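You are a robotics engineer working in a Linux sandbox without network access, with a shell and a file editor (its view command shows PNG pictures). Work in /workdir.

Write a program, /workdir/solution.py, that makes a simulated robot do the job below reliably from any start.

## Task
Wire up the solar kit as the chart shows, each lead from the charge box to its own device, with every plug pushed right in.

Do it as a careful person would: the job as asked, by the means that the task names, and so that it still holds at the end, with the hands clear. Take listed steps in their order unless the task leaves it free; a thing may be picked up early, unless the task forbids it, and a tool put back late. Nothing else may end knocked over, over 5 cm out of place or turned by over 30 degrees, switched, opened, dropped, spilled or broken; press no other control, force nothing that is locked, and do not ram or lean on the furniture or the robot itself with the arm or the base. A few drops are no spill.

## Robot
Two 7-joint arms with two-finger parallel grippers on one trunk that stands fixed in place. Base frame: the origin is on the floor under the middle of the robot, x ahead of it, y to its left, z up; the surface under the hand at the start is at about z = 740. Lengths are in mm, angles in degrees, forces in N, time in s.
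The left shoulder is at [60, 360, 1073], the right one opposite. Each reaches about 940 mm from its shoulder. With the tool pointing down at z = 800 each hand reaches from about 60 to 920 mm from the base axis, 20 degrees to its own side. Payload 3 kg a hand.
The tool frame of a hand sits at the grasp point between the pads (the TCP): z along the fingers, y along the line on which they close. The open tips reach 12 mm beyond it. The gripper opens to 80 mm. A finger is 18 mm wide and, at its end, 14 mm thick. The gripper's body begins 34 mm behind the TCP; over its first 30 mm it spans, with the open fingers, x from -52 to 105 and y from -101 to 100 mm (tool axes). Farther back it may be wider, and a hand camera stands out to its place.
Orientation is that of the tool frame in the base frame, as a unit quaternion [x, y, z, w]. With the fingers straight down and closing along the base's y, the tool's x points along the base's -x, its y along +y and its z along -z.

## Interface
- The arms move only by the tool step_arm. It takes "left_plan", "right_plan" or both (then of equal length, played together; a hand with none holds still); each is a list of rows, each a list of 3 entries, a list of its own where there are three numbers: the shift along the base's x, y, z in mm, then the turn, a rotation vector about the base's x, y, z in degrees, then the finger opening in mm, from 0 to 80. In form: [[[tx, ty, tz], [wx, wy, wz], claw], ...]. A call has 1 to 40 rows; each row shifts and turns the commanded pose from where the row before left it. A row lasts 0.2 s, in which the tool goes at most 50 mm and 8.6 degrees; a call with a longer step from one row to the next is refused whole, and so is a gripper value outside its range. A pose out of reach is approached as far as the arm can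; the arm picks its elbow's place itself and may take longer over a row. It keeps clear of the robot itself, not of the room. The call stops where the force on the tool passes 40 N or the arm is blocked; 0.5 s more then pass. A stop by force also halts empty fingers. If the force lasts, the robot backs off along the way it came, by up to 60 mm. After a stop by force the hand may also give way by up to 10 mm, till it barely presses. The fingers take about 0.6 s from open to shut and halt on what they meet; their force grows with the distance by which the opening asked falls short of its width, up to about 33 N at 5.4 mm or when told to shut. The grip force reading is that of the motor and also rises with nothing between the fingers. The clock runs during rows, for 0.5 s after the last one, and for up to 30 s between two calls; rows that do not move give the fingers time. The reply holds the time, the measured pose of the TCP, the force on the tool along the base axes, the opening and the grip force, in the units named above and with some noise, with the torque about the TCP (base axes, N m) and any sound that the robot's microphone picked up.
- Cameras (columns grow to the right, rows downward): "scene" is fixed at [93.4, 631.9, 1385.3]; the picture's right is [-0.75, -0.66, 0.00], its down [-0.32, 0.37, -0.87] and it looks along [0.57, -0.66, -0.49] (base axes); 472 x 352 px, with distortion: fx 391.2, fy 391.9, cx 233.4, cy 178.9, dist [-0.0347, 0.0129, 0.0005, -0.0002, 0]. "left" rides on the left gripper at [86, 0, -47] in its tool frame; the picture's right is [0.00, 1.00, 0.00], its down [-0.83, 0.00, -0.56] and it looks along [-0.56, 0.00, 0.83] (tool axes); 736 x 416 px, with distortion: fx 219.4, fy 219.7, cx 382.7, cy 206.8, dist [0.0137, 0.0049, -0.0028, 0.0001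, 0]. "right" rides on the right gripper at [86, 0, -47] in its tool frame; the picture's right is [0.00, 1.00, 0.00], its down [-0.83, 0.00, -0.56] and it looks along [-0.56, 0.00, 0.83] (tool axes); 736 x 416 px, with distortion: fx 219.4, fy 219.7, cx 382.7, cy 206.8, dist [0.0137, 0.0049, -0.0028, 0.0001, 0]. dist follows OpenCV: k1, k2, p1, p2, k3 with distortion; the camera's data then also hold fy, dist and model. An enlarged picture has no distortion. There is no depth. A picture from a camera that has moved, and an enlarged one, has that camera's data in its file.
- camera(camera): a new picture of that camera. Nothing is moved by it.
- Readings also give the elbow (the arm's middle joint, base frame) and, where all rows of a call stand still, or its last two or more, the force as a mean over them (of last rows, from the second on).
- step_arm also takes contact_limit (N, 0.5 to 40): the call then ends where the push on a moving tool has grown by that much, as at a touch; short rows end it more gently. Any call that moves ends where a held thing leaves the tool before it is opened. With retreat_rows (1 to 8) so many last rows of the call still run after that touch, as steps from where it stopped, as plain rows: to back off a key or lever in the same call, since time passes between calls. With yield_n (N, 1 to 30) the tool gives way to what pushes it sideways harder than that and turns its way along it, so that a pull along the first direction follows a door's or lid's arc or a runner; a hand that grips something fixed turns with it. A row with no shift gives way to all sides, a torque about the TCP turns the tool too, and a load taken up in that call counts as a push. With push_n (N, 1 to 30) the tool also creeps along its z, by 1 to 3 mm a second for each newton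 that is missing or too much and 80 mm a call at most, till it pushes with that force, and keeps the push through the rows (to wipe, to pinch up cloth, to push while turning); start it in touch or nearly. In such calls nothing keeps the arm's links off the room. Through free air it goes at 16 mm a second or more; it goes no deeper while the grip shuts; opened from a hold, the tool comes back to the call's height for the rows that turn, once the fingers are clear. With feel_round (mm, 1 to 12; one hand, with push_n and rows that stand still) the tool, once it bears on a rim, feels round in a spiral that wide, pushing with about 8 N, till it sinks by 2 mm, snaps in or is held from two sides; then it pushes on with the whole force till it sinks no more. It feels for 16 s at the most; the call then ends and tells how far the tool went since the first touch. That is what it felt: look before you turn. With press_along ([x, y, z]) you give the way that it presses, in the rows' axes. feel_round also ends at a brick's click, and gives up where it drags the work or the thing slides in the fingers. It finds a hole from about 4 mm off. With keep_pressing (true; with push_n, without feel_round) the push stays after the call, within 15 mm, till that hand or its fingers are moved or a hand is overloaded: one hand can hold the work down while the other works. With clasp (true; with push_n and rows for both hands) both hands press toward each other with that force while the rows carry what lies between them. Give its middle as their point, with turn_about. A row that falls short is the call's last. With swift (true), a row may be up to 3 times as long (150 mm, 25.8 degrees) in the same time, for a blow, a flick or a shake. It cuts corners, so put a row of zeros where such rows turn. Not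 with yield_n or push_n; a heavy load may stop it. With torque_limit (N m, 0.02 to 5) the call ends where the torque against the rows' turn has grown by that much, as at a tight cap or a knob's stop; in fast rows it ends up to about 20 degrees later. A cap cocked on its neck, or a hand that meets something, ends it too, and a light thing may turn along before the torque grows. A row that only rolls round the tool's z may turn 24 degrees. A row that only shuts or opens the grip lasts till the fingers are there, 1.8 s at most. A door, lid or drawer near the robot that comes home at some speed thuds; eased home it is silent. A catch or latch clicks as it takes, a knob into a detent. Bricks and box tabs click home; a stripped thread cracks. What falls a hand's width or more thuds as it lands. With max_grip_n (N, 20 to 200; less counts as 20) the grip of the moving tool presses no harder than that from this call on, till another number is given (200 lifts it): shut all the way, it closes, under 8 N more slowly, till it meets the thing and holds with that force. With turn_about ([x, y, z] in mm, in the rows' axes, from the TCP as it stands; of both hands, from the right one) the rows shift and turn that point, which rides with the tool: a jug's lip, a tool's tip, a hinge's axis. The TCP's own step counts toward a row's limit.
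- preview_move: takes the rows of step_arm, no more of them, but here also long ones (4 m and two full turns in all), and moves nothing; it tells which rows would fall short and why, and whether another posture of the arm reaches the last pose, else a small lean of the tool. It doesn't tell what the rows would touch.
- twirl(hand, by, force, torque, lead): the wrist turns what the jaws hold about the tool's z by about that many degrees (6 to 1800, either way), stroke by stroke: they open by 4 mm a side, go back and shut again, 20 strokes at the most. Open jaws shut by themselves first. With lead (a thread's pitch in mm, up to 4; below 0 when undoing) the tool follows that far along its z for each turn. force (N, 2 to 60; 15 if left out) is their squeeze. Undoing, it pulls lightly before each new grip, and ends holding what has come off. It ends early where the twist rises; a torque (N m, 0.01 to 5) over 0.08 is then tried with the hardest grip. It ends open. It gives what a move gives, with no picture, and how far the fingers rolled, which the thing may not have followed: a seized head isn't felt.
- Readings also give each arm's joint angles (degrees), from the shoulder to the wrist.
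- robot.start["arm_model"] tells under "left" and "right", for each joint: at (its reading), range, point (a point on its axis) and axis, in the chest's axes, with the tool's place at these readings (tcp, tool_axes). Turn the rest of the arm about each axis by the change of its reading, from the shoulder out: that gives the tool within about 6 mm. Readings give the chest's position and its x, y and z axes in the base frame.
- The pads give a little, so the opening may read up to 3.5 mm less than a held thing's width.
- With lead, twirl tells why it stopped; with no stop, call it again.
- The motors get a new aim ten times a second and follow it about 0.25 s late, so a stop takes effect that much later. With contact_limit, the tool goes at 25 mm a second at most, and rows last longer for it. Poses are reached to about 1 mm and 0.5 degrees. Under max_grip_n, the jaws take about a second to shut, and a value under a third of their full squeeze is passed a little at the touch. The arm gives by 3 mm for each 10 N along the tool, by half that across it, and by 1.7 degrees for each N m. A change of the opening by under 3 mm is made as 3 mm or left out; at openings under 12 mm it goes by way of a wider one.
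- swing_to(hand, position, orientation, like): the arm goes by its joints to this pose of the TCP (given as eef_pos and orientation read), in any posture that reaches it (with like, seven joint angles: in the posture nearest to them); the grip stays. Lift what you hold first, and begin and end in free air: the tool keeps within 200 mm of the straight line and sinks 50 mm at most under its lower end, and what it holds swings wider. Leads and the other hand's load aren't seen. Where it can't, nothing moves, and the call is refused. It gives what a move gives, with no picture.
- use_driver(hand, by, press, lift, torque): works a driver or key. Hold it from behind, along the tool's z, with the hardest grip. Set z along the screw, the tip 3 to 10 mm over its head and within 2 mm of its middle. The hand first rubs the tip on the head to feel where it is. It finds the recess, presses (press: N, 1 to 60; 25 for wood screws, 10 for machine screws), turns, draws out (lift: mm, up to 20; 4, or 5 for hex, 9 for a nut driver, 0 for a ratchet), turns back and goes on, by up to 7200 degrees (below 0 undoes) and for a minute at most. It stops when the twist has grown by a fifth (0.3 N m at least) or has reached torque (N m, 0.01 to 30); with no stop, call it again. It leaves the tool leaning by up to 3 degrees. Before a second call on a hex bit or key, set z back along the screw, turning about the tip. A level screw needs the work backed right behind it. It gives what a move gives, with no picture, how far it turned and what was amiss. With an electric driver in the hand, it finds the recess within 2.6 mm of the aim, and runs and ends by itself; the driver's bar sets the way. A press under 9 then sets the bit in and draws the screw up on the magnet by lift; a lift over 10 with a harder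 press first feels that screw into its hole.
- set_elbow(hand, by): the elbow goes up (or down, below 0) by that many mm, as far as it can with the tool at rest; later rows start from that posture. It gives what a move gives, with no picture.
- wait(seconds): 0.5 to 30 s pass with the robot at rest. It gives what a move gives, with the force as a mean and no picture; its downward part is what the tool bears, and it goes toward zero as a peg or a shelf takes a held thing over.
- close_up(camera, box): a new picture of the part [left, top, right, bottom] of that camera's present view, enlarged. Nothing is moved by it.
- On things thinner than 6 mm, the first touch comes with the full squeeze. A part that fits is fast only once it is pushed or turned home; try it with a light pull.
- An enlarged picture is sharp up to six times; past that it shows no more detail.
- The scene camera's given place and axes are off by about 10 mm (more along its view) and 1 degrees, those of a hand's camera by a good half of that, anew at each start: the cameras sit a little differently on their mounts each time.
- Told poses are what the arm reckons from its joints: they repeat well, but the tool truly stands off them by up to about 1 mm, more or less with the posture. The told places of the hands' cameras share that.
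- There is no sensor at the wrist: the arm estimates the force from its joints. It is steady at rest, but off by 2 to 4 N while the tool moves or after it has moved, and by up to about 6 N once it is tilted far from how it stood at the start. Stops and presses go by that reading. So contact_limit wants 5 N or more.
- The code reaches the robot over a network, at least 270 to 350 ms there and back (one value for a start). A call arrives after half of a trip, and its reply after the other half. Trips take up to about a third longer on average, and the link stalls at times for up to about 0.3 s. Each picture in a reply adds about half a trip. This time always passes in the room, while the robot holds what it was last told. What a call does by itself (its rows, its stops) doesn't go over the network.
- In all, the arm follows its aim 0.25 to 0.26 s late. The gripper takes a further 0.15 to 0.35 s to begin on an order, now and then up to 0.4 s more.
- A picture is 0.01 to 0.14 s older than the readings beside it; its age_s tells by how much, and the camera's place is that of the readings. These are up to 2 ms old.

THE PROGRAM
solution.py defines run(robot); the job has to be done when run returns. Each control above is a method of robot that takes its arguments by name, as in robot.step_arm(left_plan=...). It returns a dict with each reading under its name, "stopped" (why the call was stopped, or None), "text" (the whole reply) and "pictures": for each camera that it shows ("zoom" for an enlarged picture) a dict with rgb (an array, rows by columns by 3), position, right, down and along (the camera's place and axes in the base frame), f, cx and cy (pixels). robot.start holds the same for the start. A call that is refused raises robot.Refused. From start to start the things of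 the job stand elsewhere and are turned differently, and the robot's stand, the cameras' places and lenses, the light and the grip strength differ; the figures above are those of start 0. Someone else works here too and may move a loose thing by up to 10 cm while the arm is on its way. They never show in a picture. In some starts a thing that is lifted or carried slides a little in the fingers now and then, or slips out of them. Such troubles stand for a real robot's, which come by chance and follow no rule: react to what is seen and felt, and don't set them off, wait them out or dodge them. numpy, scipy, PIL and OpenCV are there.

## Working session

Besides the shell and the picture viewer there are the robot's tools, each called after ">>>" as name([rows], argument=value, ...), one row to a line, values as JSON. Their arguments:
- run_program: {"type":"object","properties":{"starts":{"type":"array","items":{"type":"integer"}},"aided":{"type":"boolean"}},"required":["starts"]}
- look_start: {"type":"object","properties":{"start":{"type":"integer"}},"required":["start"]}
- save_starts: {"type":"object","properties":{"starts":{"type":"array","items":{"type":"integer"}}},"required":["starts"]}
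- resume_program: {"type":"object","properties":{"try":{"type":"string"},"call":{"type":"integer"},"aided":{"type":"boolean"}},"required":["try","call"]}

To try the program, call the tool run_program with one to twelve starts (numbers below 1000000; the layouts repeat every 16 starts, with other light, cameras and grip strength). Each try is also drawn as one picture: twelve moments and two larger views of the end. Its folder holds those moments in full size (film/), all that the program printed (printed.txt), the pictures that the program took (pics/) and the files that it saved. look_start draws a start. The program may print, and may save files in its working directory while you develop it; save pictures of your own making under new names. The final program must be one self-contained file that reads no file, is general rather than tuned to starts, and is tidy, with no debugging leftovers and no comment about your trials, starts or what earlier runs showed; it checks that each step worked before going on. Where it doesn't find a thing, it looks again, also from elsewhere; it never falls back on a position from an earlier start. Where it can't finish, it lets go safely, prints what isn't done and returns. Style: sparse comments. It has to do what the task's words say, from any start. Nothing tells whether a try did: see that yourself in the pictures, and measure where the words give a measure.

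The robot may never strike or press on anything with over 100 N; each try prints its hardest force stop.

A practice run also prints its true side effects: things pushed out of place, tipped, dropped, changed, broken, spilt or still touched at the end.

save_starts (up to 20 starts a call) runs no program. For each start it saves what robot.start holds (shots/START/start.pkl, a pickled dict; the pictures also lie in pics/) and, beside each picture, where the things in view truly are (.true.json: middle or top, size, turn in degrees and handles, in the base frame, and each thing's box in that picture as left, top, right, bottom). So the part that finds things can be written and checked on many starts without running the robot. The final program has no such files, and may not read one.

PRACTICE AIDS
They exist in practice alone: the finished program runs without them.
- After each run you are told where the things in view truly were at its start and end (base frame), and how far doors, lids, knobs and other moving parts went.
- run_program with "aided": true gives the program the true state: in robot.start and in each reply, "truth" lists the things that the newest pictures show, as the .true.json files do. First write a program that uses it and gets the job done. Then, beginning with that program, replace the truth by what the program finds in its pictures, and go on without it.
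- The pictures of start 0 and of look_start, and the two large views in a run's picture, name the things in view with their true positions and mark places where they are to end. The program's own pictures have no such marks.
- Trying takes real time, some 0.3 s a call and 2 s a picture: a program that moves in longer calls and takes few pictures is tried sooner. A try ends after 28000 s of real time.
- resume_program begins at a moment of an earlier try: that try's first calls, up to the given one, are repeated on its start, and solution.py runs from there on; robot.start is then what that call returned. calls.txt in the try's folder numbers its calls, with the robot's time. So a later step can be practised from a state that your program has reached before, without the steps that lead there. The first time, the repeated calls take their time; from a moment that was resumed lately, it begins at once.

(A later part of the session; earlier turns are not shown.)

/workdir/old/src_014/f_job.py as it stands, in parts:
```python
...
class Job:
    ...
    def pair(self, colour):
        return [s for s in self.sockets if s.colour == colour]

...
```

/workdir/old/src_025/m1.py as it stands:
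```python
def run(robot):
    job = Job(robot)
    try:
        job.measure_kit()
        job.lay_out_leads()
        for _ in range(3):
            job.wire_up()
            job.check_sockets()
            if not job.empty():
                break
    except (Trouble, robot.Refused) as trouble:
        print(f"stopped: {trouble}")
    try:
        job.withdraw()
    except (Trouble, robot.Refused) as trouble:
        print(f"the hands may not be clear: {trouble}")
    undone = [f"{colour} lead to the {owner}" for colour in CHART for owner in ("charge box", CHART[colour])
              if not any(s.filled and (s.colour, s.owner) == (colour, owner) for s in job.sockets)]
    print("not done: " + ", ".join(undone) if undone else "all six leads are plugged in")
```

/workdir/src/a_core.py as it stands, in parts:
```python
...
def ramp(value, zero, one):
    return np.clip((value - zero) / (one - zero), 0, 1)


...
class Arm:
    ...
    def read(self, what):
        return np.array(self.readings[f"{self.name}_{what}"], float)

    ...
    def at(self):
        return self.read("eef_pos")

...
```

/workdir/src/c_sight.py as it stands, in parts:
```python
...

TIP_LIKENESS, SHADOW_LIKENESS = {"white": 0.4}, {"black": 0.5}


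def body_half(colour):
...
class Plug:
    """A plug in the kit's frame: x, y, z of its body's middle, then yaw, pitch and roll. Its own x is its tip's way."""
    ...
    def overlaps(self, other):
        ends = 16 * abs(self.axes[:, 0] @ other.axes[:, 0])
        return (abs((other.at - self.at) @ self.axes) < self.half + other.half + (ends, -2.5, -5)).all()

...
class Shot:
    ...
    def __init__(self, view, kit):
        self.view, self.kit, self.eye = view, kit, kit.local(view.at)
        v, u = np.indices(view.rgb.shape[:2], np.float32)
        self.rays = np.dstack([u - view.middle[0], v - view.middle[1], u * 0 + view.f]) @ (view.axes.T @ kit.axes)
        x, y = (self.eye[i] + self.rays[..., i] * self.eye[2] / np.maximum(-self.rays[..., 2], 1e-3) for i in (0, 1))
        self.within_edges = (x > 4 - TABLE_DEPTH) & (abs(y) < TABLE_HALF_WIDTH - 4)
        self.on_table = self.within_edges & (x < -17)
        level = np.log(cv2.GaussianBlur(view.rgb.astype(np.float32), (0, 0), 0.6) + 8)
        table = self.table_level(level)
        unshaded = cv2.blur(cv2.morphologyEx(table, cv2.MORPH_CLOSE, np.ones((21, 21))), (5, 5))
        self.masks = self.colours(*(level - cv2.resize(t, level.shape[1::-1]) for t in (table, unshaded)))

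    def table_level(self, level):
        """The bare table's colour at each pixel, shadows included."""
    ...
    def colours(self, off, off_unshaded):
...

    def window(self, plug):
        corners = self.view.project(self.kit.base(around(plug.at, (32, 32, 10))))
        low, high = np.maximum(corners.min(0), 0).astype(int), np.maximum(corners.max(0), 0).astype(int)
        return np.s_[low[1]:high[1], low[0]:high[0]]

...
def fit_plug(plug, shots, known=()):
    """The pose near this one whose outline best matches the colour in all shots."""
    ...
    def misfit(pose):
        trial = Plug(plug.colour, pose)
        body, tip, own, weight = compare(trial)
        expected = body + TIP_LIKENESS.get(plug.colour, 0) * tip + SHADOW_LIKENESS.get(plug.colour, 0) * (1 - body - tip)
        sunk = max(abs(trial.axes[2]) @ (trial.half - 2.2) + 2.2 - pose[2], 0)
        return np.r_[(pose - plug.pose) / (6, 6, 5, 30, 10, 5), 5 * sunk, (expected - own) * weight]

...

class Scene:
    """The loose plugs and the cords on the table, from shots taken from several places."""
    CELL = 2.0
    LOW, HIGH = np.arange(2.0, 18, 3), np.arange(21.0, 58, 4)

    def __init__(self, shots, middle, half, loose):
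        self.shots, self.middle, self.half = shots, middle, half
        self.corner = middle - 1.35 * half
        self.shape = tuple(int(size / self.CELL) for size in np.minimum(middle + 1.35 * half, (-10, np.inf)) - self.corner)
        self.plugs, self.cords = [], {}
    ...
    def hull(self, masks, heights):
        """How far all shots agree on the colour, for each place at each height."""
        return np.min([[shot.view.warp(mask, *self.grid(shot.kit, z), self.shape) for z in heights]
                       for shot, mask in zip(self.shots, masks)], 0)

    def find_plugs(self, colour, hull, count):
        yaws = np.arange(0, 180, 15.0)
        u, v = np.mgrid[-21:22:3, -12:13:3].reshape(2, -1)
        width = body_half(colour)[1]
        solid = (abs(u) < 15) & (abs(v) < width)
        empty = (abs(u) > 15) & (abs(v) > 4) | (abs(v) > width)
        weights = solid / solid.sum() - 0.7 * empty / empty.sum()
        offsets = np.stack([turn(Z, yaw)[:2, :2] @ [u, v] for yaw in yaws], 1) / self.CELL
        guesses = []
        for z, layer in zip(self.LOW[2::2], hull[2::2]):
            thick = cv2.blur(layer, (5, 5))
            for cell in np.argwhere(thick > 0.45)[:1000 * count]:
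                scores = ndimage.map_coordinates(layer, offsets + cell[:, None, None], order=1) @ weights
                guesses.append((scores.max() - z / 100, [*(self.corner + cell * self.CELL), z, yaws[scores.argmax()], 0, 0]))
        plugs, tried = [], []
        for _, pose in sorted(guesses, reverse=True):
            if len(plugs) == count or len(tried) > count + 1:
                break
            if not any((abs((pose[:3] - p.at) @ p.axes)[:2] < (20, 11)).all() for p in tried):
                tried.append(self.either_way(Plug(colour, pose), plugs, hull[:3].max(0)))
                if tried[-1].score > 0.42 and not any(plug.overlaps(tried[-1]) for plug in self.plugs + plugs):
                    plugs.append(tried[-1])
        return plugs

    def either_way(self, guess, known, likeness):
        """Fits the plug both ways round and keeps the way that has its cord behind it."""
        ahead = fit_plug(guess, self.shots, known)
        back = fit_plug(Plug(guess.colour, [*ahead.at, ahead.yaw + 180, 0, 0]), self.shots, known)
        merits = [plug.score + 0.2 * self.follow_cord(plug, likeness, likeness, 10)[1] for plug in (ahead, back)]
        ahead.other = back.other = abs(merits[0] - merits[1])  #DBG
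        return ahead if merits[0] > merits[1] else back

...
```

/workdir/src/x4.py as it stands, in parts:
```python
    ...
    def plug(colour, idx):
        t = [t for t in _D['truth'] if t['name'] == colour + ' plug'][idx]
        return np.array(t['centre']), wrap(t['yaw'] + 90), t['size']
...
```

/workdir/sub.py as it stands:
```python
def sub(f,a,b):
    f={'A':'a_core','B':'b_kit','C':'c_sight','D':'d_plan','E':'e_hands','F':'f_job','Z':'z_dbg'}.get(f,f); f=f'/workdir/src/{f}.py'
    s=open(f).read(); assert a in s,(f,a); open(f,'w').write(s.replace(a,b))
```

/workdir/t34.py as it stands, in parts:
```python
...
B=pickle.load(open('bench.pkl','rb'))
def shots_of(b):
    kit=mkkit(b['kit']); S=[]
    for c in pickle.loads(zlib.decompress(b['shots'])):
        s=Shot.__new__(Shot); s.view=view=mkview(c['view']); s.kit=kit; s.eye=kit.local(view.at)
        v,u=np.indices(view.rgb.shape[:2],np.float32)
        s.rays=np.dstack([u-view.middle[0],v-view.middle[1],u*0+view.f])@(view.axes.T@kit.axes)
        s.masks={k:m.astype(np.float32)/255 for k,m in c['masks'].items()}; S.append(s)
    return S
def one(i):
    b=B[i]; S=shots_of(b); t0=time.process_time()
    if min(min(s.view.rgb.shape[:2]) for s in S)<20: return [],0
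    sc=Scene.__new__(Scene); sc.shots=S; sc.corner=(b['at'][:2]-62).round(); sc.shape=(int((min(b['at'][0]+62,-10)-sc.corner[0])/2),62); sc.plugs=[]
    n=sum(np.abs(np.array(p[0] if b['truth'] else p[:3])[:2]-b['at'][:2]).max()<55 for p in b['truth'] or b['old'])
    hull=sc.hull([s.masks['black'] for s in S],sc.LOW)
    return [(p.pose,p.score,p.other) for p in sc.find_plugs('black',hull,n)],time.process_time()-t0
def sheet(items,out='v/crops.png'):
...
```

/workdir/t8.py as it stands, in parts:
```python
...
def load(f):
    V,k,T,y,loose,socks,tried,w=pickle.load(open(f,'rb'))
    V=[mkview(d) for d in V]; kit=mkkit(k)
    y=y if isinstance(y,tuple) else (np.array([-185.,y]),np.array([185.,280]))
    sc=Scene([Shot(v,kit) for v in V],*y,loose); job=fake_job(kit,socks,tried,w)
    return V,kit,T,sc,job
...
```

```bash
cd /workdir && cat src/f_job.py src/m1.py src/z_dbg.py
```

```text
# ---- the job ----

MIDDLE = (-185, 0)
SEARCH = [MIDDLE, (-370, 0)] + [(x, y * side) for x, y in ((-185, 300), (-370, 280), (-185, 540), (-370, 540)) for side in (1, -1)]
LANES = np.array([[(-420, 60), (-340, 635)], [(-335, 60), (-265, 635)], [(-250, 60), (-190, 635)]], float)


def survey_middle(place):
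    return np.clip(place[:2], (-385, -540), (MIDDLE[0], 540)).astype(float)


def well_seen(scene, place, closely=False):
    return (abs(survey_middle(place) - scene.middle) < (0.4 if closely else 0.75) * scene.half).all()


class Job:
    def __init__(self, robot):
        self.robot = robot
        readings = dict(robot.start)
        self.arms = [Arm(robot, name, readings) for name in ("left", "right")]
        self.working = None
        self.sockets, self.tried, self.unsorted, self.lanes = [], [], [], {}
        self.last_seen = {colour: [] for colour in CHART}
        self.moves, self.detours = Counter(), Counter()

    def use(self, arm):
        if self.working and (self.working is not arm or arm.contorted):
            self.working.rest()
        self.working = arm

    def clear_hand(self):
        """Sets down whatever is still held, opens, and lifts the hand away from the table and the devices."""
        arm = self.working
        if arm is None or arm.kit is None:
            return
        if arm.opening == 0 and arm.read("grip_width") > 0.8:
            x, y, z = arm.place
            low = arm.kit.local(arm.within_reach(arm.kit.base([min(x, -110), y, tip_drop(arm.tilt) + 4]), arm.axes)[0])
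            arm.go((arm.kit.base([*low[:2], z]), arm.axes), step=5, contact_limit=TOUCH + 4)
            arm.go((arm.kit.base([*arm.place[:2], low[2]]), arm.axes), step=5, contact_limit=TOUCH)
            arm.grip(arm.read("grip_width") + 10)
        if arm.place[2] < 150:
            x, y, z = arm.kit.local(arm.at - arm.axes[:, 2] * 20 * (arm.axes[0, 2] > 0))
            stations = [x, y, z], [x - 3, y, max(z + 15, 75)], [min(x, TURNING_LINE), y, 170]
            arm.go(*((arm.kit.base(p), arm.axes) for p in stations), step=24)

    def first_sight_of_box(self):
        ahead = np.array([750.0, 0.0, 790.0])
        for arm in self.arms:
            middle = find_box(View(arm.lens, arm.mount_error), ahead, 0, (100, 200, 40))
            if middle is not None:
                return middle
        for y in (0, 200, -200):
            arm = self.arms[y < 0]
            self.arms[y >= 0].rest()
            arm.go(([480, y, 1020], tool(0, 5)))
            middle = find_box(arm.look(around(ahead + Y * y, (120, 320, 60))), ahead + Y * y, 0, (140, 200, 40))
            if middle is not None:
                return middle
        raise Trouble("the charge box was not found")

    def measure_kit(self):
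        middle = self.first_sight_of_box()
        self.working, devices = self.arms[0], {}
        for arm in self.arms[::-1]:
            self.use(arm)
            arm.kit = calibrate(arm, middle)
            arm.raise_elbow()
            devices.update(find_devices(arm, arm.kit, 220))
        for arm in self.arms:
            if len(devices) < len(CHART):
                self.use(arm)
                devices = {**find_devices(arm, arm.kit, 270), **devices}
        for colour, y in BOX_SOCKETS.items():
            if colour in devices:
                self.sockets += [Socket(colour, "charge box", np.array([0, y, SOCKET_HEIGHT])),
                                 Socket(colour, CHART[colour], devices[colour])]

    def empty(self, colour=None):
        return [s for s in self.sockets if not s.filled and colour in (None, s.colour)]

    def arm_for(self, colour):
        """The arm on the side of this lead's device."""
        return self.arms[int([s for s in self.sockets if s.colour == colour][-1].at[1] < 0)]

    def view_from(self, eye, points):
        """A view from this place of the camera, with the fingers just out of the way of the points."""
        arm = self.working
        arm.opening = 80.0
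        camera = arm.mount_at + arm.mount_axes @ arm.mount_error[:3]
        tilt = np.degrees(np.arctan2(points[:, 0].max() - eye[0], eye[2] - 30) - np.arctan2(camera[0] - 9, 12 - camera[2]))
        R = tool(arm.kit.yaw, tilt)
        goal, R = arm.within_reach(arm.kit.base(eye) - R @ camera, R)
        stop = arm.go(arm.halfway(arm.place, arm.kit.local(goal), 0, tilt), (goal, R), step=48, spin=8.4)
        if stop and "force" in stop:
            raise Trouble(f"something holds the {arm.name} hand back")
        arm.raise_elbow()
        return arm.look(arm.kit.base(points))

    def survey(self, place):
        """The scene round a place. Away from the devices the hand can come lower and see a smaller part better."""
        middle = survey_middle(place)
        scale, side = np.interp(middle[0], (-275, MIDDLE[0]), (0.7, 1.0)), self.working.side
        half = np.array([185, 280]) * scale
        eyes = [*middle, 0] + scale * np.array([(5, 120 * side, 340), (-95, -140 * side, 330), (-215, 40 * side, 320)])
        shots = [Shot(self.view_from(eye, around([*middle, 10], [*half, 10])), self.working.kit) for eye in eyes]
        scene = Scene(shots, middle, half, {colour: len(self.empty(colour)) for colour in CHART})
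        for colour, places in self.last_seen.items():
            found = [plug.at[:2] for plug in scene.plugs if plug.colour == colour]
            places[:] = found + [p for p in places if not well_seen(scene, p) and distances(p, found) > 80]
        dbg_scene(self, scene)  #DBG
        return scene

    def check_sockets(self):
        """Looks along the row for sockets that have lost their plug."""
        lost = []
        for arm, on_box in product(sorted(self.arms, key=lambda a: a is not self.working), (True, False)):
            row = [s for s in self.sockets if s.at[1] * arm.side > 0 and (s.owner == "charge box") == on_box]
            if any(s.filled for s in row):
                self.use(arm)
                middle = np.mean([s.at for s in row], 0)
                view = self.view_from((-130, middle[1], 260), around(middle - X * 25, (45, 150, 10)))
                dbg_save('final', ([_pack(view)], arm.kit.__dict__, _D['truth'], [(s.colour, s.owner, s.at, s.filled) for s in self.sockets]))  #DBG
                lost += [s for s in row if s.filled and s.shows_empty(view, arm.kit)]
        for socket in lost:
            dbg('NOTE LOST', socket.colour, socket.owner)  #DBG
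            socket.filled = False
            self.last_seen[socket.colour].insert(0, socket.at[:2])

    def priced(self, near, moves, arms, extra):
        """The cheapest of these moves for these arms, with what hinders them added to their cost."""
        priced = []
        for move in sorted(moves, key=lambda m: m.cost):
            if move.wall_gap() < 2.5 or sum(m.cost < move.cost + extra for m in priced) > 3:
                continue
            cost = move.cost + extra + near.hindrance(move)
            cost += 2.5 * sum(kind == move.kind and np.linalg.norm(at - move.at) < 10 for kind, at in self.tried)
            for arm in arms:
                strain = arm.strain(move.at, move.yaw, move.tilt) + (arm.strain(move.socket.at - X * 25, 0) if move.socket else 0)
                priced.append(replace(move, arm=arm, cost=cost + strain + 0.5 * (arm is not self.working)))
        return priced

    def ways_to_lay_out(self, near):
        """The leads that lie farthest from the devices go first, each to the outermost lane that is free."""
        arm = self.arm_for(near.plug.colour)
        free = LANES[sum(self.arm_for(colour) is arm for colour in self.lanes) % len(LANES)] * (1, arm.side)
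        lane = self.lanes.get(near.plug.colour, free)
        holds = [replace(move, kind="lay out", lane=lane) for move in near.holds() if -10 <= move.behind <= 30]
        return self.priced(near, holds, [arm], 0)

    def ways_to_plug_in(self, near):
        socket = min(self.empty(near.plug.colour), key=lambda s: abs(s.at[1] - 0.7 * near.plug.at[1]))
        return self.priced(near, near.takes(socket), self.arms, 0)

    def options(self, scene, colours, ways):
        """All moves, the best first. A plug is only moved aside to make it or its neighbour easier to take."""
        options, wanted = [], [p for p in scene.plugs if p.colour in colours and well_seen(scene, p.at, p.score < 0.53)]
        for plug in scene.plugs:
            if self.moves[plug.colour] >= MOVES_PER_LEAD or not any(np.linalg.norm(plug.at - p.at) < 60 for p in wanted):
                continue
            near = Surroundings(scene, plug, self.sockets)
            detour = (3.5 if plug in wanted else 8.0) + 2 * self.detours[plug.colour]
            moves = self.priced(near, near.holds(), self.arms, detour) + (ways(near) if plug in wanted else [])
            if plug.at[0] > near.open_ground + 8:
                plugs, cords = near.in_lane()
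                moves += self.priced(near, near.rakes(), self.arms, detour - 2 + 6 * len(plugs) + 2 * cords)
            later = 4 * ramp(plug.at[0], -320, -120) + 3 * ramp(plug.score, 0.56, 0.44)
            options += [(replace(move, cost=move.cost + later), near) for move in moves]
        return sorted(options, key=lambda option: option[0].cost)

    def choose(self, options):
        for move, near in options[:10]:
            if move.cost < 30:
                self.use(move.arm)
                self.tried.append((move.kind, move.at))
                dbg('MOVE', move.kind, move.plug.colour, move.arm.name, move.at, 'yaw %.0f tilt %.0f open %.0f behind %.0f cost %.1f' % (move.yaw, move.tilt, move.opening, move.behind, move.cost), move.socket.owner if move.socket else '')  #DBG
                if can_be_made(move):
                    return move, near
        return None

    def carry_out(self, move, near):
        colour, move.guarded = move.plug.colour, any(s.filled for s in self.sockets)
        if move.kind == "draw out":
            draw_out(move, near)
            return
        tip = pick_up(move, near, 100 if move.socket else carrying_height(move))
        if move.kind == "lay out":
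            lay_out(move)
            self.unsorted.remove(colour)
            self.lanes[colour], self.last_seen[colour] = move.lane, list(move.lane)
            return
        if not (move.socket and self.connect(move, tip)):
            lay_down(move, near.resting_places(move, self.arm_for(colour)))

    def connect(self, move, tip):
        """Plugs in what is held. A plug that sits badly in the fingers, or will not go in, is gripped anew."""
        helper, tilt = self.arms[move.arm is self.arms[0]], move.tilt + move.plug.sag
        for again in (False, True):
            dbg_force(self, move, helper, tip, tilt); tip, tilt = _D.pop('grip', (tip, tilt))  #DBG
            if again or on_edge(move) or tilt < move.socket.tilt - 3:
                dbg('NOTE REGRIP', 'edge' if on_edge(move) else 'again' if again else 'askew')  #DBG
                tip, tilt = regrip(move, helper, tip, tilt, 80 * self.arm_for(move.plug.colour).side)
            carry(move, move.socket.at, 0, 110)
            plug_in(move, tip, tilt)
            if move.socket.filled:
                return True
        return False

    def make(self, move, near):
        colour, move.arm.heard = move.plug.colour, ""
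        self.moves[colour] += 1
        self.detours[colour] = self.detours[colour] + 1 if move.kind in ("lay aside", "draw out") else 0
        self.last_seen[colour] = [p for p in self.last_seen[colour] if np.linalg.norm(p - move.plug.at[:2]) > 1]
        try:
            self.carry_out(move, near)
        except (Trouble, self.robot.Refused) as trouble:
            print(f"could not {move.kind} the {colour} lead this time: {trouble}")
            dbg('TROUBLE', trouble)  #DBG
        if not (move.socket and move.socket.filled):
            self.last_seen[colour].append(move.arm.place[:2])
        self.clear_hand()
        if "pop" in move.arm.heard:
            self.check_sockets()

    def advance(self, colours, ways, first=()):
        """Looks for these leads, first where they were last seen, and makes the best move. Tells whether there was one."""
        scenes, colours = [], [colour for colour in colours if self.moves[colour] < MOVES_PER_LEAD]
        while colours:
            known = sorted((p for colour in colours for p in self.last_seen[colour]), key=lambda p: -abs(p[1]))
            place = next((p for p in [*first, *known, *SEARCH] if not any(well_seen(s, p, True) for s in scenes)), None)
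            if place is None:
                break
            if abs(place[1]) > 150:
                self.use(self.arms[int(place[1] < 0)])
            else:
                self.use(self.arm_for(colours[0]) if len(colours) == 1 else self.working)
            scenes.append(self.survey(place))
            choice = self.choose(self.options(scenes[-1], colours, ways))
            if choice:
                self.make(*choice)
                return True
        return False

    def out_of_lane(self):
        """Of a lead that lies along its lane, just one plug shows in the middle: at the lane's inner end."""
        plugs = [plug for plug in self.survey((LANES[:, 0, 0].mean(), 0)).plugs if plug.score > 0.5]
        return [colour for colour, lane in self.lanes.items()
                if [np.linalg.norm(p.at[:2] - lane[0]) < 100 for p in plugs if p.colour == colour] != [True]]

    def lay_out_leads(self):
        """Clears the ground before the sockets, so that no wired lead will come to lie on a loose one."""
        self.unsorted = [colour for colour in CHART if self.empty(colour)]
        for _ in range(3):
            while self.advance(self.unsorted, self.ways_to_lay_out, [MIDDLE]):
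                pass
            self.unsorted = self.out_of_lane()
            if self.unsorted: dbg('NOTE STRAY', *self.unsorted)  #DBG
            if not self.unsorted:
                break

    def wire_up(self):
        """The leads that lie nearest to the devices go first."""
        self.moves, self.detours = Counter(), Counter()
        for _ in range(3):
            order = [colour for colour in CHART if colour not in self.lanes] + list(self.lanes)[::-1]
            while waiting := [colour for colour in order if self.empty(colour)]:
                if not self.advance(waiting[:1], self.ways_to_plug_in):
                    order.remove(waiting[0])
            self.check_sockets()
            if not self.empty():
                break

    def withdraw(self):
        self.clear_hand()
        if self.working:
            self.working.rest()
def run(robot):
    job = Job(robot)
    try:
        job.measure_kit()
        job.lay_out_leads()
        job.wire_up()
    except (Trouble, robot.Refused) as trouble:
        print(f"stopped: {trouble}")
    try:
        job.withdraw()
    except (Trouble, robot.Refused) as trouble:
        print(f"the hands may not be clear: {trouble}")
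    undone = [f"{colour} lead to the {owner}" for colour in CHART for owner in ("charge box", CHART[colour])
              if not any(s.filled and (s.colour, s.owner) == (colour, owner) for s in job.sockets)]
    print("not done: " + ", ".join(undone) if undone else "all six leads are plugged in")
import pickle as _pk, time as _tm, re as _re
np.set_printoptions(precision=1, suppress=True, linewidth=200)
cv2.setNumThreads(1)
_D = {'t': 0, 'n': 0, 'truth': None, 'calls': 0}
def dbg(*a):
    with open('dbg.txt', 'a') as f:
        print('%.0f' % _D['t'], *[round(x, 2) if isinstance(x, float) else x for x in a], file=f)
def dbg_move(arm, reply):
    _D['t'] = reply['t']
    if 'truth' in reply: _D['truth'] = reply['truth']
    R = arm.axes
    extra = ' '.join(l for l in reply['text'].split('\n') if not l.startswith(('t:', 'left_', 'right_', 'chest', 'left joints', 'right joints', 'stops so far')))
    extra = _re.sub(r'; the commanded pose.*', '', extra).replace('the force on the tool changed by as much as was asked', 'TOUCH')
    dbg('  mv', arm.name[0], arm.at if arm.kit is None else arm.place, 'y%.0f t%.1f' % (np.degrees(np.arctan2(-R[0, 1], R[1, 1])), np.degrees(np.arcsin(-R[2, 0]))), 'w', float(arm.read('grip_width')), 'F', arm.read('ft_force').round().astype(int), 'q', arm.read('joint angles').round().astype(int), extra)
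def dbg_pic(name, rgb):
    _D['n'] += 1
    cv2.imwrite('d%03d_%s.jpg' % (_D['n'], name), np.clip(rgb, 0, 255).astype(np.uint8)[..., ::-1], [1, 92])
def dbg_save(name, obj):
    _D['n'] += 1
    _pk.dump(obj, open('d%03d_%s.pkl' % (_D['n'], name), 'wb'))
def _pack(v):
    return {**v.__dict__, 'rgb': cv2.imencode('.jpg', v.rgb[..., ::-1], [1, 97, cv2.IMWRITE_JPEG_SAMPLING_FACTOR, cv2.IMWRITE_JPEG_SAMPLING_FACTOR_444])[1].tobytes()}
def dbg_scene(job, scene):
    y = (scene.middle, scene.half)
    loose = {c: len(job.empty(c)) for c in PAINT}
    dbg_save('survey', ([_pack(s.view) for s in scene.shots], job.working.kit.__dict__, _D['truth'], y, loose, [(s.colour, s.owner, s.at, s.filled) for s in job.sockets], job.tried, job.working.name))
    dbg('SCENE', _D['n'], 'at', '%d,%d' % tuple(scene.middle), 'found %d of %d' % (len(scene.plugs), sum(loose.values())), 'cpu %.0f' % _tm.process_time(), ' '.join('%s(%.0f %.0f %.0f|%.0f)%s' % (p.colour[:3], *p.at, p.yaw, '' if p.score > .55 and p.other > .08 else '?%.2f/%.2f' % (p.score, p.other)) for p in scene.plugs))
def dbg_held(move):
    a = move.arm; _D['move'] = move
    v = a.look(around(a.at - Z * 8, (22, 22, 22)))
    dbg_save('held', ([_pack(v)], a.kit.__dict__, _D['truth'], a.at, a.axes, move.plug.colour, move.behind, move.tilt, move.socket.at))
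def dbg_tip(move):
    T = [t for t in _D['truth'] or [] if t['name'] == move.plug.colour + ' plug']
    if T:
        t = min(T, key=lambda t: np.linalg.norm(t['centre'] - move.arm.at))
        dbg('    true plug-socket', move.arm.kit.local(t['centre']) - move.socket.at, 'in hand', t['centre'] - move.arm.at, 'yaw', wrap(t['yaw'] + 90), 'tilt', t['tilt'])
def dbg_true(what, arm, colour):
    dbg('    TRUE', what, ' '.join('(%.0f %.0f %.0f|%.0f t%.0f)' % (*arm.kit.local(t['centre']), wrap(t['yaw'] + 90), t['tilt']) for t in _D['truth'] or [] if t['name'] == colour + ' plug'))
def dbg_cam(arm, name):
    r = arm.robot.camera(camera='scene'); _D['truth'] = r.get('truth')
    dbg_pic(name, r['pictures']['scene']['rgb'])
def dbg_regrip(move, helper, name):
    a = move.arm
    v = a.look(around(a.at, (26, 26, 26))); w = helper.look(around(helper.at + helper.axes[:, 2] * 15, (24, 24, 24)))
    dbg_pic('regrip_' + name + '_' + move.plug.colour, np.hstack([cv2.resize(u.rgb, (368, 208), interpolation=cv2.INTER_AREA) for u in (v, w)]))
def dbg_force(job, move, helper, tip, tilt): pass
```

View /workdir/v/crops.png

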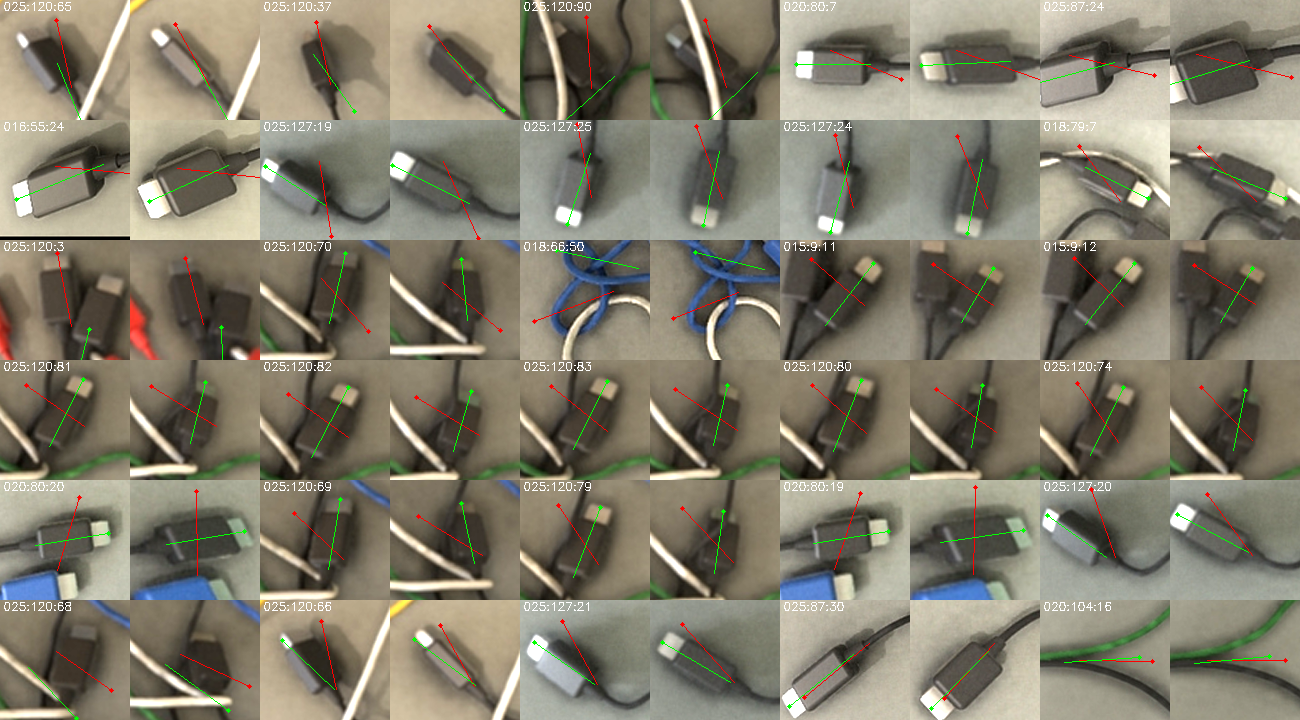

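```bash
cd /workdir && cat > t35.py <<'E'
from t34 import *
R=pickle.load(open(f'/tmp/bench_{sys.argv[1]}.pkl','rb')); R0=pickle.load(open('/tmp/bench_base.pkl','rb'))
L=sorted((p[1],i,j) for i,r in enumerate(R) for j,p in enumerate(r))
a=int(sys.argv[2]) if len(sys.argv)>2 else 0
L=L[a:a+30]
for k in range(0,len(L),5): print(' | '.join('%s %.2f e%d z%.0f'%(B[i]['name'],s,R[i][j][2],R[i][j][0][2]) for s,i,j in L[k:k+5]))
sheet([(i,([],[R[i][j][0]])) for s,i,j in L])
E
python3 t35.py e1; nproc
```

```text
018:66:50 0.58 e1 z14 | 025:127:11 0.60 e1 z18 | 020:81:3 0.61 e1 z18 | 018:72:3 0.67 e0 z9 | 020:104:3 0.69 e0 z8
018:72:4 0.69 e0 z10 | 025:120:38 0.70 e0 z7 | 020:104:3 0.70 e0 z9 | 025:120:81 0.70 e0 z9 | 025:120:88 0.71 e1 z15
025:120:37 0.72 e1 z13 | 020:104:16 0.72 e0 z6 | 025:120:66 0.72 e1 z11 | 015:8:43 0.73 e0 z9 | 025:120:3 0.73 e0 z7
025:120:39 0.73 e1 z13 | 025:120:68 0.73 e1 z14 | 025:120:65 0.73 e1 z10 | 025:120:80 0.73 e0 z8 | 018:72:4 0.73 e0 z6
025:127:20 0.73 e0 z12 | 025:120:79 0.74 e0 z7 | 016:56:3 0.74 e0 z6 | 025:120:74 0.74 e0 z8 | 025:127:2 0.74 e0 z6
020:95:7 0.74 e0 z8 | 025:120:83 0.74 e0 z9 | 025:120:69 0.74 e0 z10 | 018:72:3 0.74 e0 z8 | 020:111:8 0.75 e0 z6
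2
```

View /workdir/v/crops.png

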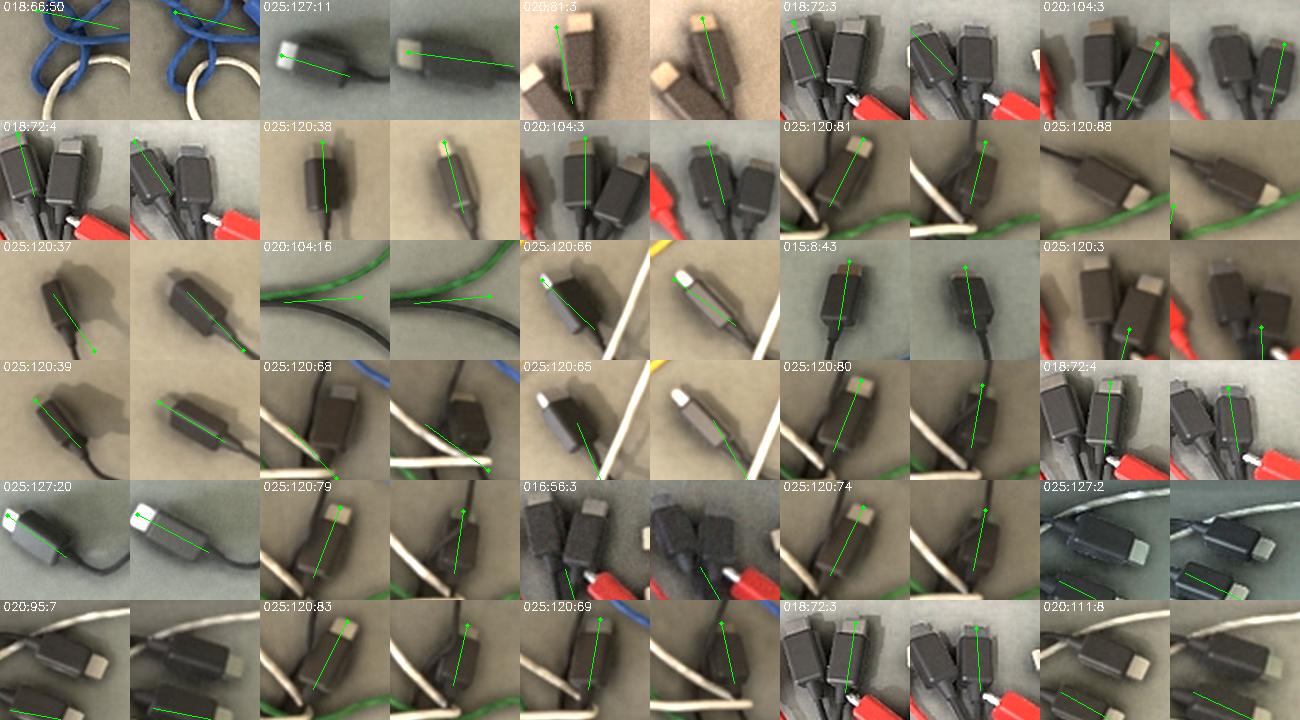

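```bash
cd /workdir && cp src/c_sight.py old/c_sight_v6b.py && cp var.py old/var_e1.py && python3 - <<'E'
from sub import sub
sub('C','''TIP_LIKENESS, SHADOW_LIKENESS = {"white": 0.4}, {"black": 0.5}

''','''LIKELY, SURE = 0.42, 0.56

''')
sub('C','''        self.masks = self.colours(*(level - cv2.resize(t, level.shape[1::-1]) for t in (table, unshaded)))
''','''        self.masks = self.colours(*(level - cv2.resize(t, level.shape[1::-1]) for t in (table, unshaded)))
        self.tones = np.dstack([level.mean(2), self.masks["black"]]).astype(np.float32)
''')
sub('C','''    def window(self, plug):
''','''    def tones_at(self, points):
        """The lightness and the blackness of the picture at rows of points."""
        q = (points - np.float32(self.eye)) @ np.float32(self.kit.axes.T @ self.view.axes)
        pixels = q[..., :2] / q[..., 2:] * np.float32(self.view.f) + np.float32(self.view.middle)
        return np.moveaxis(cv2.remap(self.tones, pixels, None, cv2.INTER_LINEAR, borderMode=cv2.BORDER_REPLICATE), 2, 0)

    def window(self, plug):
''')
sub('C','''        expected = body + TIP_LIKENESS.get(plug.colour, 0) * tip + SHADOW_LIKENESS.get(plug.colour, 0) * (1 - body - tip)
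''','''        expected = body + 0.4 * (plug.colour == "white") * tip
''')
sub('C','''class Scene:
''','''def edge_probes(on_edge, gap):
    """Pairs of short lines on a flat plug, lighter one first; what their step in tone counts, and what its mere size."""
    width, top, tip_width, tip_top = (5.5, 8.5, 2.3, 6) if on_edge else (8.5, 5.5, 6, 2.3)
    pairs = [((21, 0, tip_top), (10, 0, top), Y * (tip_width - 1.5), 1, 0),
             ((25 - gap, 0, tip_top), (25 + gap, 0, tip_top), Y * (tip_width - 1.5), 0.25, 0.25)]
    for s in (1, -1):
        pairs += [((s * (14.5 + gap), 0, top), (s * (14.5 - gap), 0, top), Y * (width - 2), 0, 0.5),
                  ((0, s * (width + gap), top), (0, s * (width - gap), top), X * 12, 0, 1),
                  ((21, s * (tip_width - gap), tip_top), (21, s * (tip_width + gap), tip_top), X * 2.5, 0.35, 0.15),
                  ((-23, s * 7, 0), (-23, 0, 0), X * 3, 0.5, 0)]
    lines = [np.add(middle, np.linspace(-1, 1, 5)[:, None] * pair[2]) for pair in pairs for middle in pair[:2]]
    face = [(x, y * (width - 3), top) for x in (-11, -5.5, 0, 5.5, 11) for y in (-1, 0, 1)]
    return np.float32(np.vstack([face, *lines])), np.array([pair[3:] for pair in pairs])


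def edge_scores(poses, on_edge, gap, shots):
    """How well each pose puts an evenly dark top face within the edges that the shots show."""
    probes, weights = edge_probes(on_edge, gap)
    axes = np.float32(Rotation.from_euler("ZYX", poses[:, 3:], degrees=True).as_matrix())
    points, total = probes @ axes.transpose(0, 2, 1) + np.float32(poses[:, None, :3]), 0
    for shot in shots:
        light, black = shot.tones_at(points)
        face, pairs = light[:, :15], light[:, 15:].reshape(len(poses), -1, 2, 5)
        steps = np.tanh((pairs[:, :, 0] - pairs[:, :, 1]) / PAR['c']).mean(2)
        uneven = np.tanh(abs(face - face.mean(1, keepdims=True)) / PAR['u']).mean(1)
        total += steps @ weights[:, 0] + abs(steps) @ weights[:, 1] + PAR['dark'] * ramp(black[:, :15], 0, PAR['full']).mean(1) - PAR['un'] * uneven
    sunk = (9 if on_edge else 6) + np.radians(abs(poses[:, 4:])) @ (13, 5) - poses[:, 2]
    return total / len(shots) / (6.5 + PAR['dark']) - PAR['off'] - 0.02 * np.maximum(sunk, 0) - ((poses[:, 4:] / (120, 150)) ** 2).sum(1)


def fit_by_edges(guess, on_edge, shots, known):
    """Glints and shadows blur a black plug's colour, so it is sought by its edges, in a swarm of poses that narrows."""
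    chance = np.random.default_rng(0)
    poses = [*guess.at[:2], 10 + 3 * on_edge, 0, 0, 0] + chance.uniform(-1, 1, (PAR['n'], 6)) * (PAR['r'], PAR['r'], 5, 180, 8, 0)
    for gap, keep, spread in ((2.2, 150, 1.5), (1.6, 60, 1.0), (1.3, 20, 0.7), (1.3, 10, 0.4), (1.3, 1, 0.0)):
        scores = edge_scores(poses, on_edge, gap, shots)
        scores -= sum((abs((poses[:, :3] - plug.at) @ plug.axes) < (26, 11, 9)).all(1) for plug in known)
        poses = np.repeat(poses[np.argsort(-scores)[:keep]], 2000 // keep, 0)
        poses += chance.normal(0, spread, poses.shape) * (1, 1, 1, 4, 4, 6)
    found = Plug(guess.colour, poses[0])
    found.score = scores.max()
    found.other = 1.0 + on_edge  #DBG
    return found


class Scene:
''')
sub('C','''        plugs, tried = [], []
        for _, pose in sorted(guesses, reverse=True):
            if len(plugs) == count or len(tried) > count + 1:
                break
            if not any((abs((pose[:3] - p.at) @ p.axes)[:2] < (20, 11)).all() for p in tried):
                tried.append(self.either_way(Plug(colour, pose), plugs, hull[:3].max(0)))
                if tried[-1].score > 0.42 and not any(plug.overlaps(tried[-1]) for plug in self.plugs + plugs):
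                    plugs.append(tried[-1])
        return plugs
''','''        tried, plugs = [], []
        for _, pose in sorted(guesses, reverse=True):
            sure = [plug for plug in plugs if plug.score > SURE]
            if len(sure) == count or len(tried) > count + 1:
                break
            if not any((abs((pose[:3] - p.at) @ p.axes)[:2] < (20, 11)).all() for p in tried):
                tried.append(self.either_way(Plug(colour, pose), sure if colour == "black" else plugs, hull[:3].max(0)))
                plugs = self.distinct(tried)[:count]
        return plugs

    def distinct(self, fits):
        plugs = []
        for fit in sorted(fits, key=lambda plug: -plug.score):
            if fit.score > LIKELY and not any(plug.overlaps(fit) for plug in self.plugs + plugs):
                plugs.append(fit)
        return plugs
''')
sub('C','''        ahead = fit_plug(guess, self.shots, known)
''','''        if guess.colour == "black":
            return max((fit_by_edges(guess, on_edge, self.shots, known) for on_edge in (False, True)), key=lambda p: p.score)
        ahead = fit_plug(guess, self.shots, known)
''')
E
cat > var.py <<'E'
import os
PAR=dict(c=.12,dark=2,n=20000,r=16,u=.1,un=2,full=.7,off=.15); PAR.update(eval('dict(%s)'%os.environ.get('PAR','')))
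E
python3 - <<'E'
s=open('/workdir/t34.py').read()
s=s.replace("for k,m in c['masks'].items()}; S.append(s)","for k,m in c['masks'].items()}; S.append(s)\n        s.tones=np.dstack([np.log(cv2.GaussianBlur(view.rgb.astype(np.float32),(0,0),0.6)+8).mean(2),s.masks['black']]).astype(np.float32)")
open('/workdir/t34.py','w').write(s)
E
cat off.py; time OMP_NUM_THREADS=1 PAR="x=1" python3 t34.py e2 e1
```

```text
import glob, pickle, sys, time
def load_src(*names):
    g = {}
    src = ''.join(open(f).read() for f in sorted(glob.glob('/workdir/src/[a-h]_*.py')))
    exec(compile(src, 'src', 'exec'), g)
    g['dbg'] = lambda *a: None
    g['dbg_scene'] = lambda *a: None
    g['dbg_true'] = g['dbg_cam'] = g['dbg_pic'] = g['dbg_save'] = g['dbg_move'] = lambda *a: None
    return g
G = load_src(); globals().update({k: v for k, v in G.items() if not k.startswith('__')})
np.set_printoptions(precision=2, suppress=True, linewidth=200)
from mont import mont
def mkview(d):
    v = View.__new__(View); v.__dict__.update(d)
    if isinstance(v.rgb,bytes): v.rgb=np.ascontiguousarray(cv2.imdecode(np.frombuffer(v.rgb,np.uint8),1)[...,::-1])
    return v
def mkkit(d):
    return Kit(d['middle'], d['yaw'])
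def load_survey(f):
    V, k, T = pickle.load(open(f, 'rb'))[:3]
    return [mkview(d) for d in V], mkkit(k), T
def bgr(a): return np.ascontiguousarray(np.clip(a, 0, 255).astype(np.uint8)[..., ::-1])
def draw_scene(sc, k=2):
    H,W=sc.shape; img=np.full((H,W,3),120,np.float32)
    for c,P in sc.cords.items():
        ij=((P[:,:2]-sc.corner)/sc.CELL).round().astype(int); img[ij[:,0],ij[:,1]]=PAINT[c]
    img=cv2.resize(img,None,fx=k,fy=k,interpolation=cv2.INTER_NEAREST); img=bgr(img)
    px=lambda p: tuple((((np.asarray(p)[:2]-sc.corner)/sc.CELL+.5)*k)[::-1].round().astype(int).tolist())
    for P in sc.cords.values():
        for q in P[P[:,2]>6]: cv2.circle(img,px(q),0,(0,128,255) if q[2]<20 else (255,0,255),-1)
    for p in sc.plugs:
        h=p.half; pts=[p.at+p.axes@q for q in ([-15,-h[1],0],[15,-h[1],0],[25,0,0],[15,h[1],0],[-15,h[1],0])]
        cv2.polylines(img,[np.array([px(q) for q in pts])],True,(255,0,255),1)
        for q in p.cord[::2]: cv2.circle(img,px(q),1,(255,255,0) if q[2]<6 else (0,128,255),-1)
    return np.ascontiguousarray(img[::-1,::-1])
def errors(sc,kit,T):
    out=[]
    for p in sc.plugs:
        ts=[t for t in T if t['name']==p.colour+' plug']
        if not ts: out.append((p,None)); continue
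        t=min(ts,key=lambda t:np.linalg.norm(kit.local(t['centre'])-p.at))
        out.append((p,np.r_[(p.at-kit.local(t['centre']))@turn(Z,p.yaw),wrap(p.yaw+kit.yaw-t['yaw']-90),90-t['tilt']]))
    return out

def fake_job(kit, sockets=None, tried=(), working='left'):
    class R: start=pickle.load(open('/workdir/shots/0/start.pkl','rb'))
    job=Job(R); job.working=job.arms[working=='right']; job.tried=list(tried)
    for a in job.arms: a.kit=kit; a.reaches=lambda *p: True
    for a in job.arms: a.rest=lambda: None
    dev=dict(zip(PAINT,(305,410,200,-195,-425,-305)))
    job.sockets=[Socket(*s) for s in sockets] if sockets else [Socket(c,o,np.array([0,y,52.])) for c in PAINT for o,y in (('charge box',BOX_SOCKETS[c]),(CHART[c],dev[c]))]
    return job
cpu 0.9692819704721602
median [-0.43 -0.17 -0.28  0.61] p90 [1.86 1.67 1.29 3.45] scores [0.49 0.58 0.68] margin [1. 1. 1.]
11 016:56:6[ 1  0 -1 -88] 016:56:11[-1 -2 1 82] 016:56:12[ 0 -1 0 15] 016:56:13[-1 -2 1 18] 016:56:14[-1 -1 0 23] 016:56:16[ 0 -1 -1 30] 016:56:29[-1 -2 1 27] 018:66:50- 020:104:16- 020:111:9- 025:120:3-
differ 11
real	3m42.119s
user	6m55.881s
sys	0m22.503s
```

View /workdir/v/crops.png

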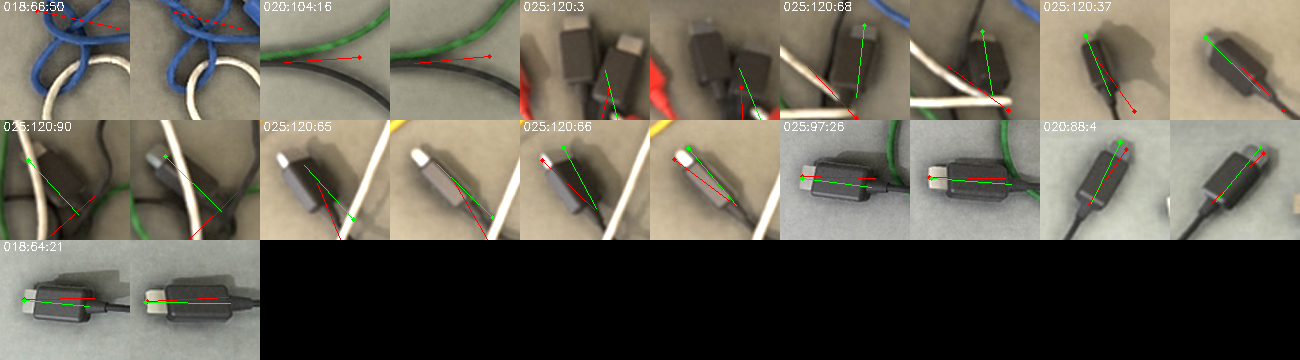

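```bash
cd /workdir && cat > t36.py <<'E'
from t34 import *
old=Scene.either_way
def ew(self,guess,known,l):
    p=old(self,guess,known,l); print('   guess',guess.pose[:4],'->',p.pose,'%.2f'%p.score,p.other); return p
Scene.either_way=ew
items=[]
for i,b in enumerate(B):
    if b['name'] in sys.argv[1:]:
        print(b['name'],b['at']); r=one(i)[0]; items.append((i,([],[p[0] for p in r])))
sheet(items,'v/crops2.png')
E
PAR="x=1" python3 t36.py 025:120:3 020:111:9 025:127:11 020:81:3 016:56:3 025:120:65 025:120:66; PAR="x=1" python3 t35.py e2
```

```text
016:56:3 [-81.06   0.79   6.98]
   guess [-113.    7.    8.   15.] -> [-111.38    6.44    5.6  -159.29   -0.23    4.52] 0.44 1.0
   guess [-75.  21.   8.  15.] -> [-76.46  22.     8.41  19.84   8.16  -7.07] 0.48 1.0
   guess [-79.  -3.   8.   0.] -> [-83.35  -0.65   6.56  -5.34  -0.03  -6.76] 0.55 1.0
   guess [-71.  11.   8.  75.] -> [-83.55  -0.67   6.33  -5.03   0.63  -6.01] 0.55 1.0
020:111:9 [-55. -54.   6.]
   guess [-109.  -40.    8.   90.] -> [-112.24  -38.7     4.9   -94.57   -0.06   -6.66] 0.57 1.0
020:81:3 [-223.  -13.    6.]
   guess [-221.  -15.    8.   15.] -> [-224.28   -9.85    8.39    1.01    7.17    3.66] 0.54 1.0
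   guess [-245.   -1.   14.   45.] -> [-245.95    0.93    8.85   40.49    4.44  -11.12] 0.59 1.0
   guess [-245.  -15.    8.    0.] -> [-224.76   -9.59    9.02    2.28    6.35    3.54] 0.52 1.0
   guess [-259.  -15.    8.   15.] -> [-238.24   -8.17    7.62 -129.88   -3.15   -8.36] 0.33 1.0
025:120:3 [-70.  18.   7.]
   guess [-106.   10.    8.    0.] -> [ -90.57    2.72    7.86 -165.77    3.58   -2.34] 0.45 2.0
   guess [-108.   10.    8.    0.] -> [ -90.62    2.82    8.73 -165.08    6.22   -1.22] 0.44 2.0
   guess [-110.   10.    8.    0.] -> [-110.5    10.52    6.12   -8.75    0.95    7.67] 0.43 1.0
025:120:65 [-145.   79.    7.]
   guess [-147.   77.    8.   15.] -> [-148.31   79.08    9.89 -137.77    5.88    1.63] 0.50 2.0
   guess [-167.   69.   14.   30.] -> [-147.72   79.41    9.2  -137.04    6.74    1.71] 0.49 2.0
025:120:66 [-144.   81.    7.]
   guess [-150.   75.    8.   15.] -> [-146.86   80.69    9.32   31.19    2.32   -0.35] 0.52 2.0
   guess [-164.   69.    8.   30.] -> [-146.69   80.83    9.36   32.04    2.3     0.23] 0.51 2.0
   guess [-166.   73.    8.    0.] -> [-146.84   81.1     9.3    32.6    -0.18    1.45] 0.51 2.0
025:127:11 [-248.  -64.    7.]
   guess [-250.  -66.   14.   75.] -> [-249.41  -62.41    8.7    75.4     8.98   -7.28] 0.68 1.0
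   guess [-248.  -84.    8.   15.] -> [-241.81  -77.45   11.45   55.33    1.61  -14.96] 0.34 2.0
   guess [-240. -114.    8.  135.] -> [-251.8   -97.99    9.31  125.2     1.47   -1.79] 0.34 2.0
   guess [-238. -114.    8.  135.] -> [-251.85  -98.27    9.45  125.59    1.17   -0.78] 0.34 2.0
025:120:3 0.45 e2 z8 | 025:120:88 0.45 e1 z10 | 018:72:3 0.47 e1 z9 | 020:104:3 0.47 e1 z7 | 020:104:3 0.47 e1 z7
025:127:20 0.48 e1 z12 | 016:56:3 0.48 e1 z8 | 025:120:74 0.49 e1 z9 | 025:120:80 0.49 e1 z8 | 025:120:65 0.50 e2 z10
025:120:81 0.50 e1 z7 | 025:120:38 0.50 e2 z10 | 025:120:79 0.50 e1 z7 | 025:120:90 0.50 e2 z12 | 015:8:43 0.51 e1 z8
018:72:4 0.51 e1 z8 | 025:120:83 0.51 e1 z8 | 025:120:66 0.52 e2 z9 | 025:127:19 0.52 e1 z10 | 018:72:3 0.53 e1 z7
025:120:39 0.53 e2 z14 | 025:120:68 0.53 e1 z7 | 018:72:4 0.53 e1 z6 | 025:120:82 0.53 e1 z9 | 020:81:3 0.54 e1 z8
025:120:37 0.54 e2 z14 | 025:87:32 0.54 e1 z8 | 025:120:73 0.54 e1 z9 | 020:81:27 0.54 e1 z11 | 025:127:2 0.55 e1 z6
```

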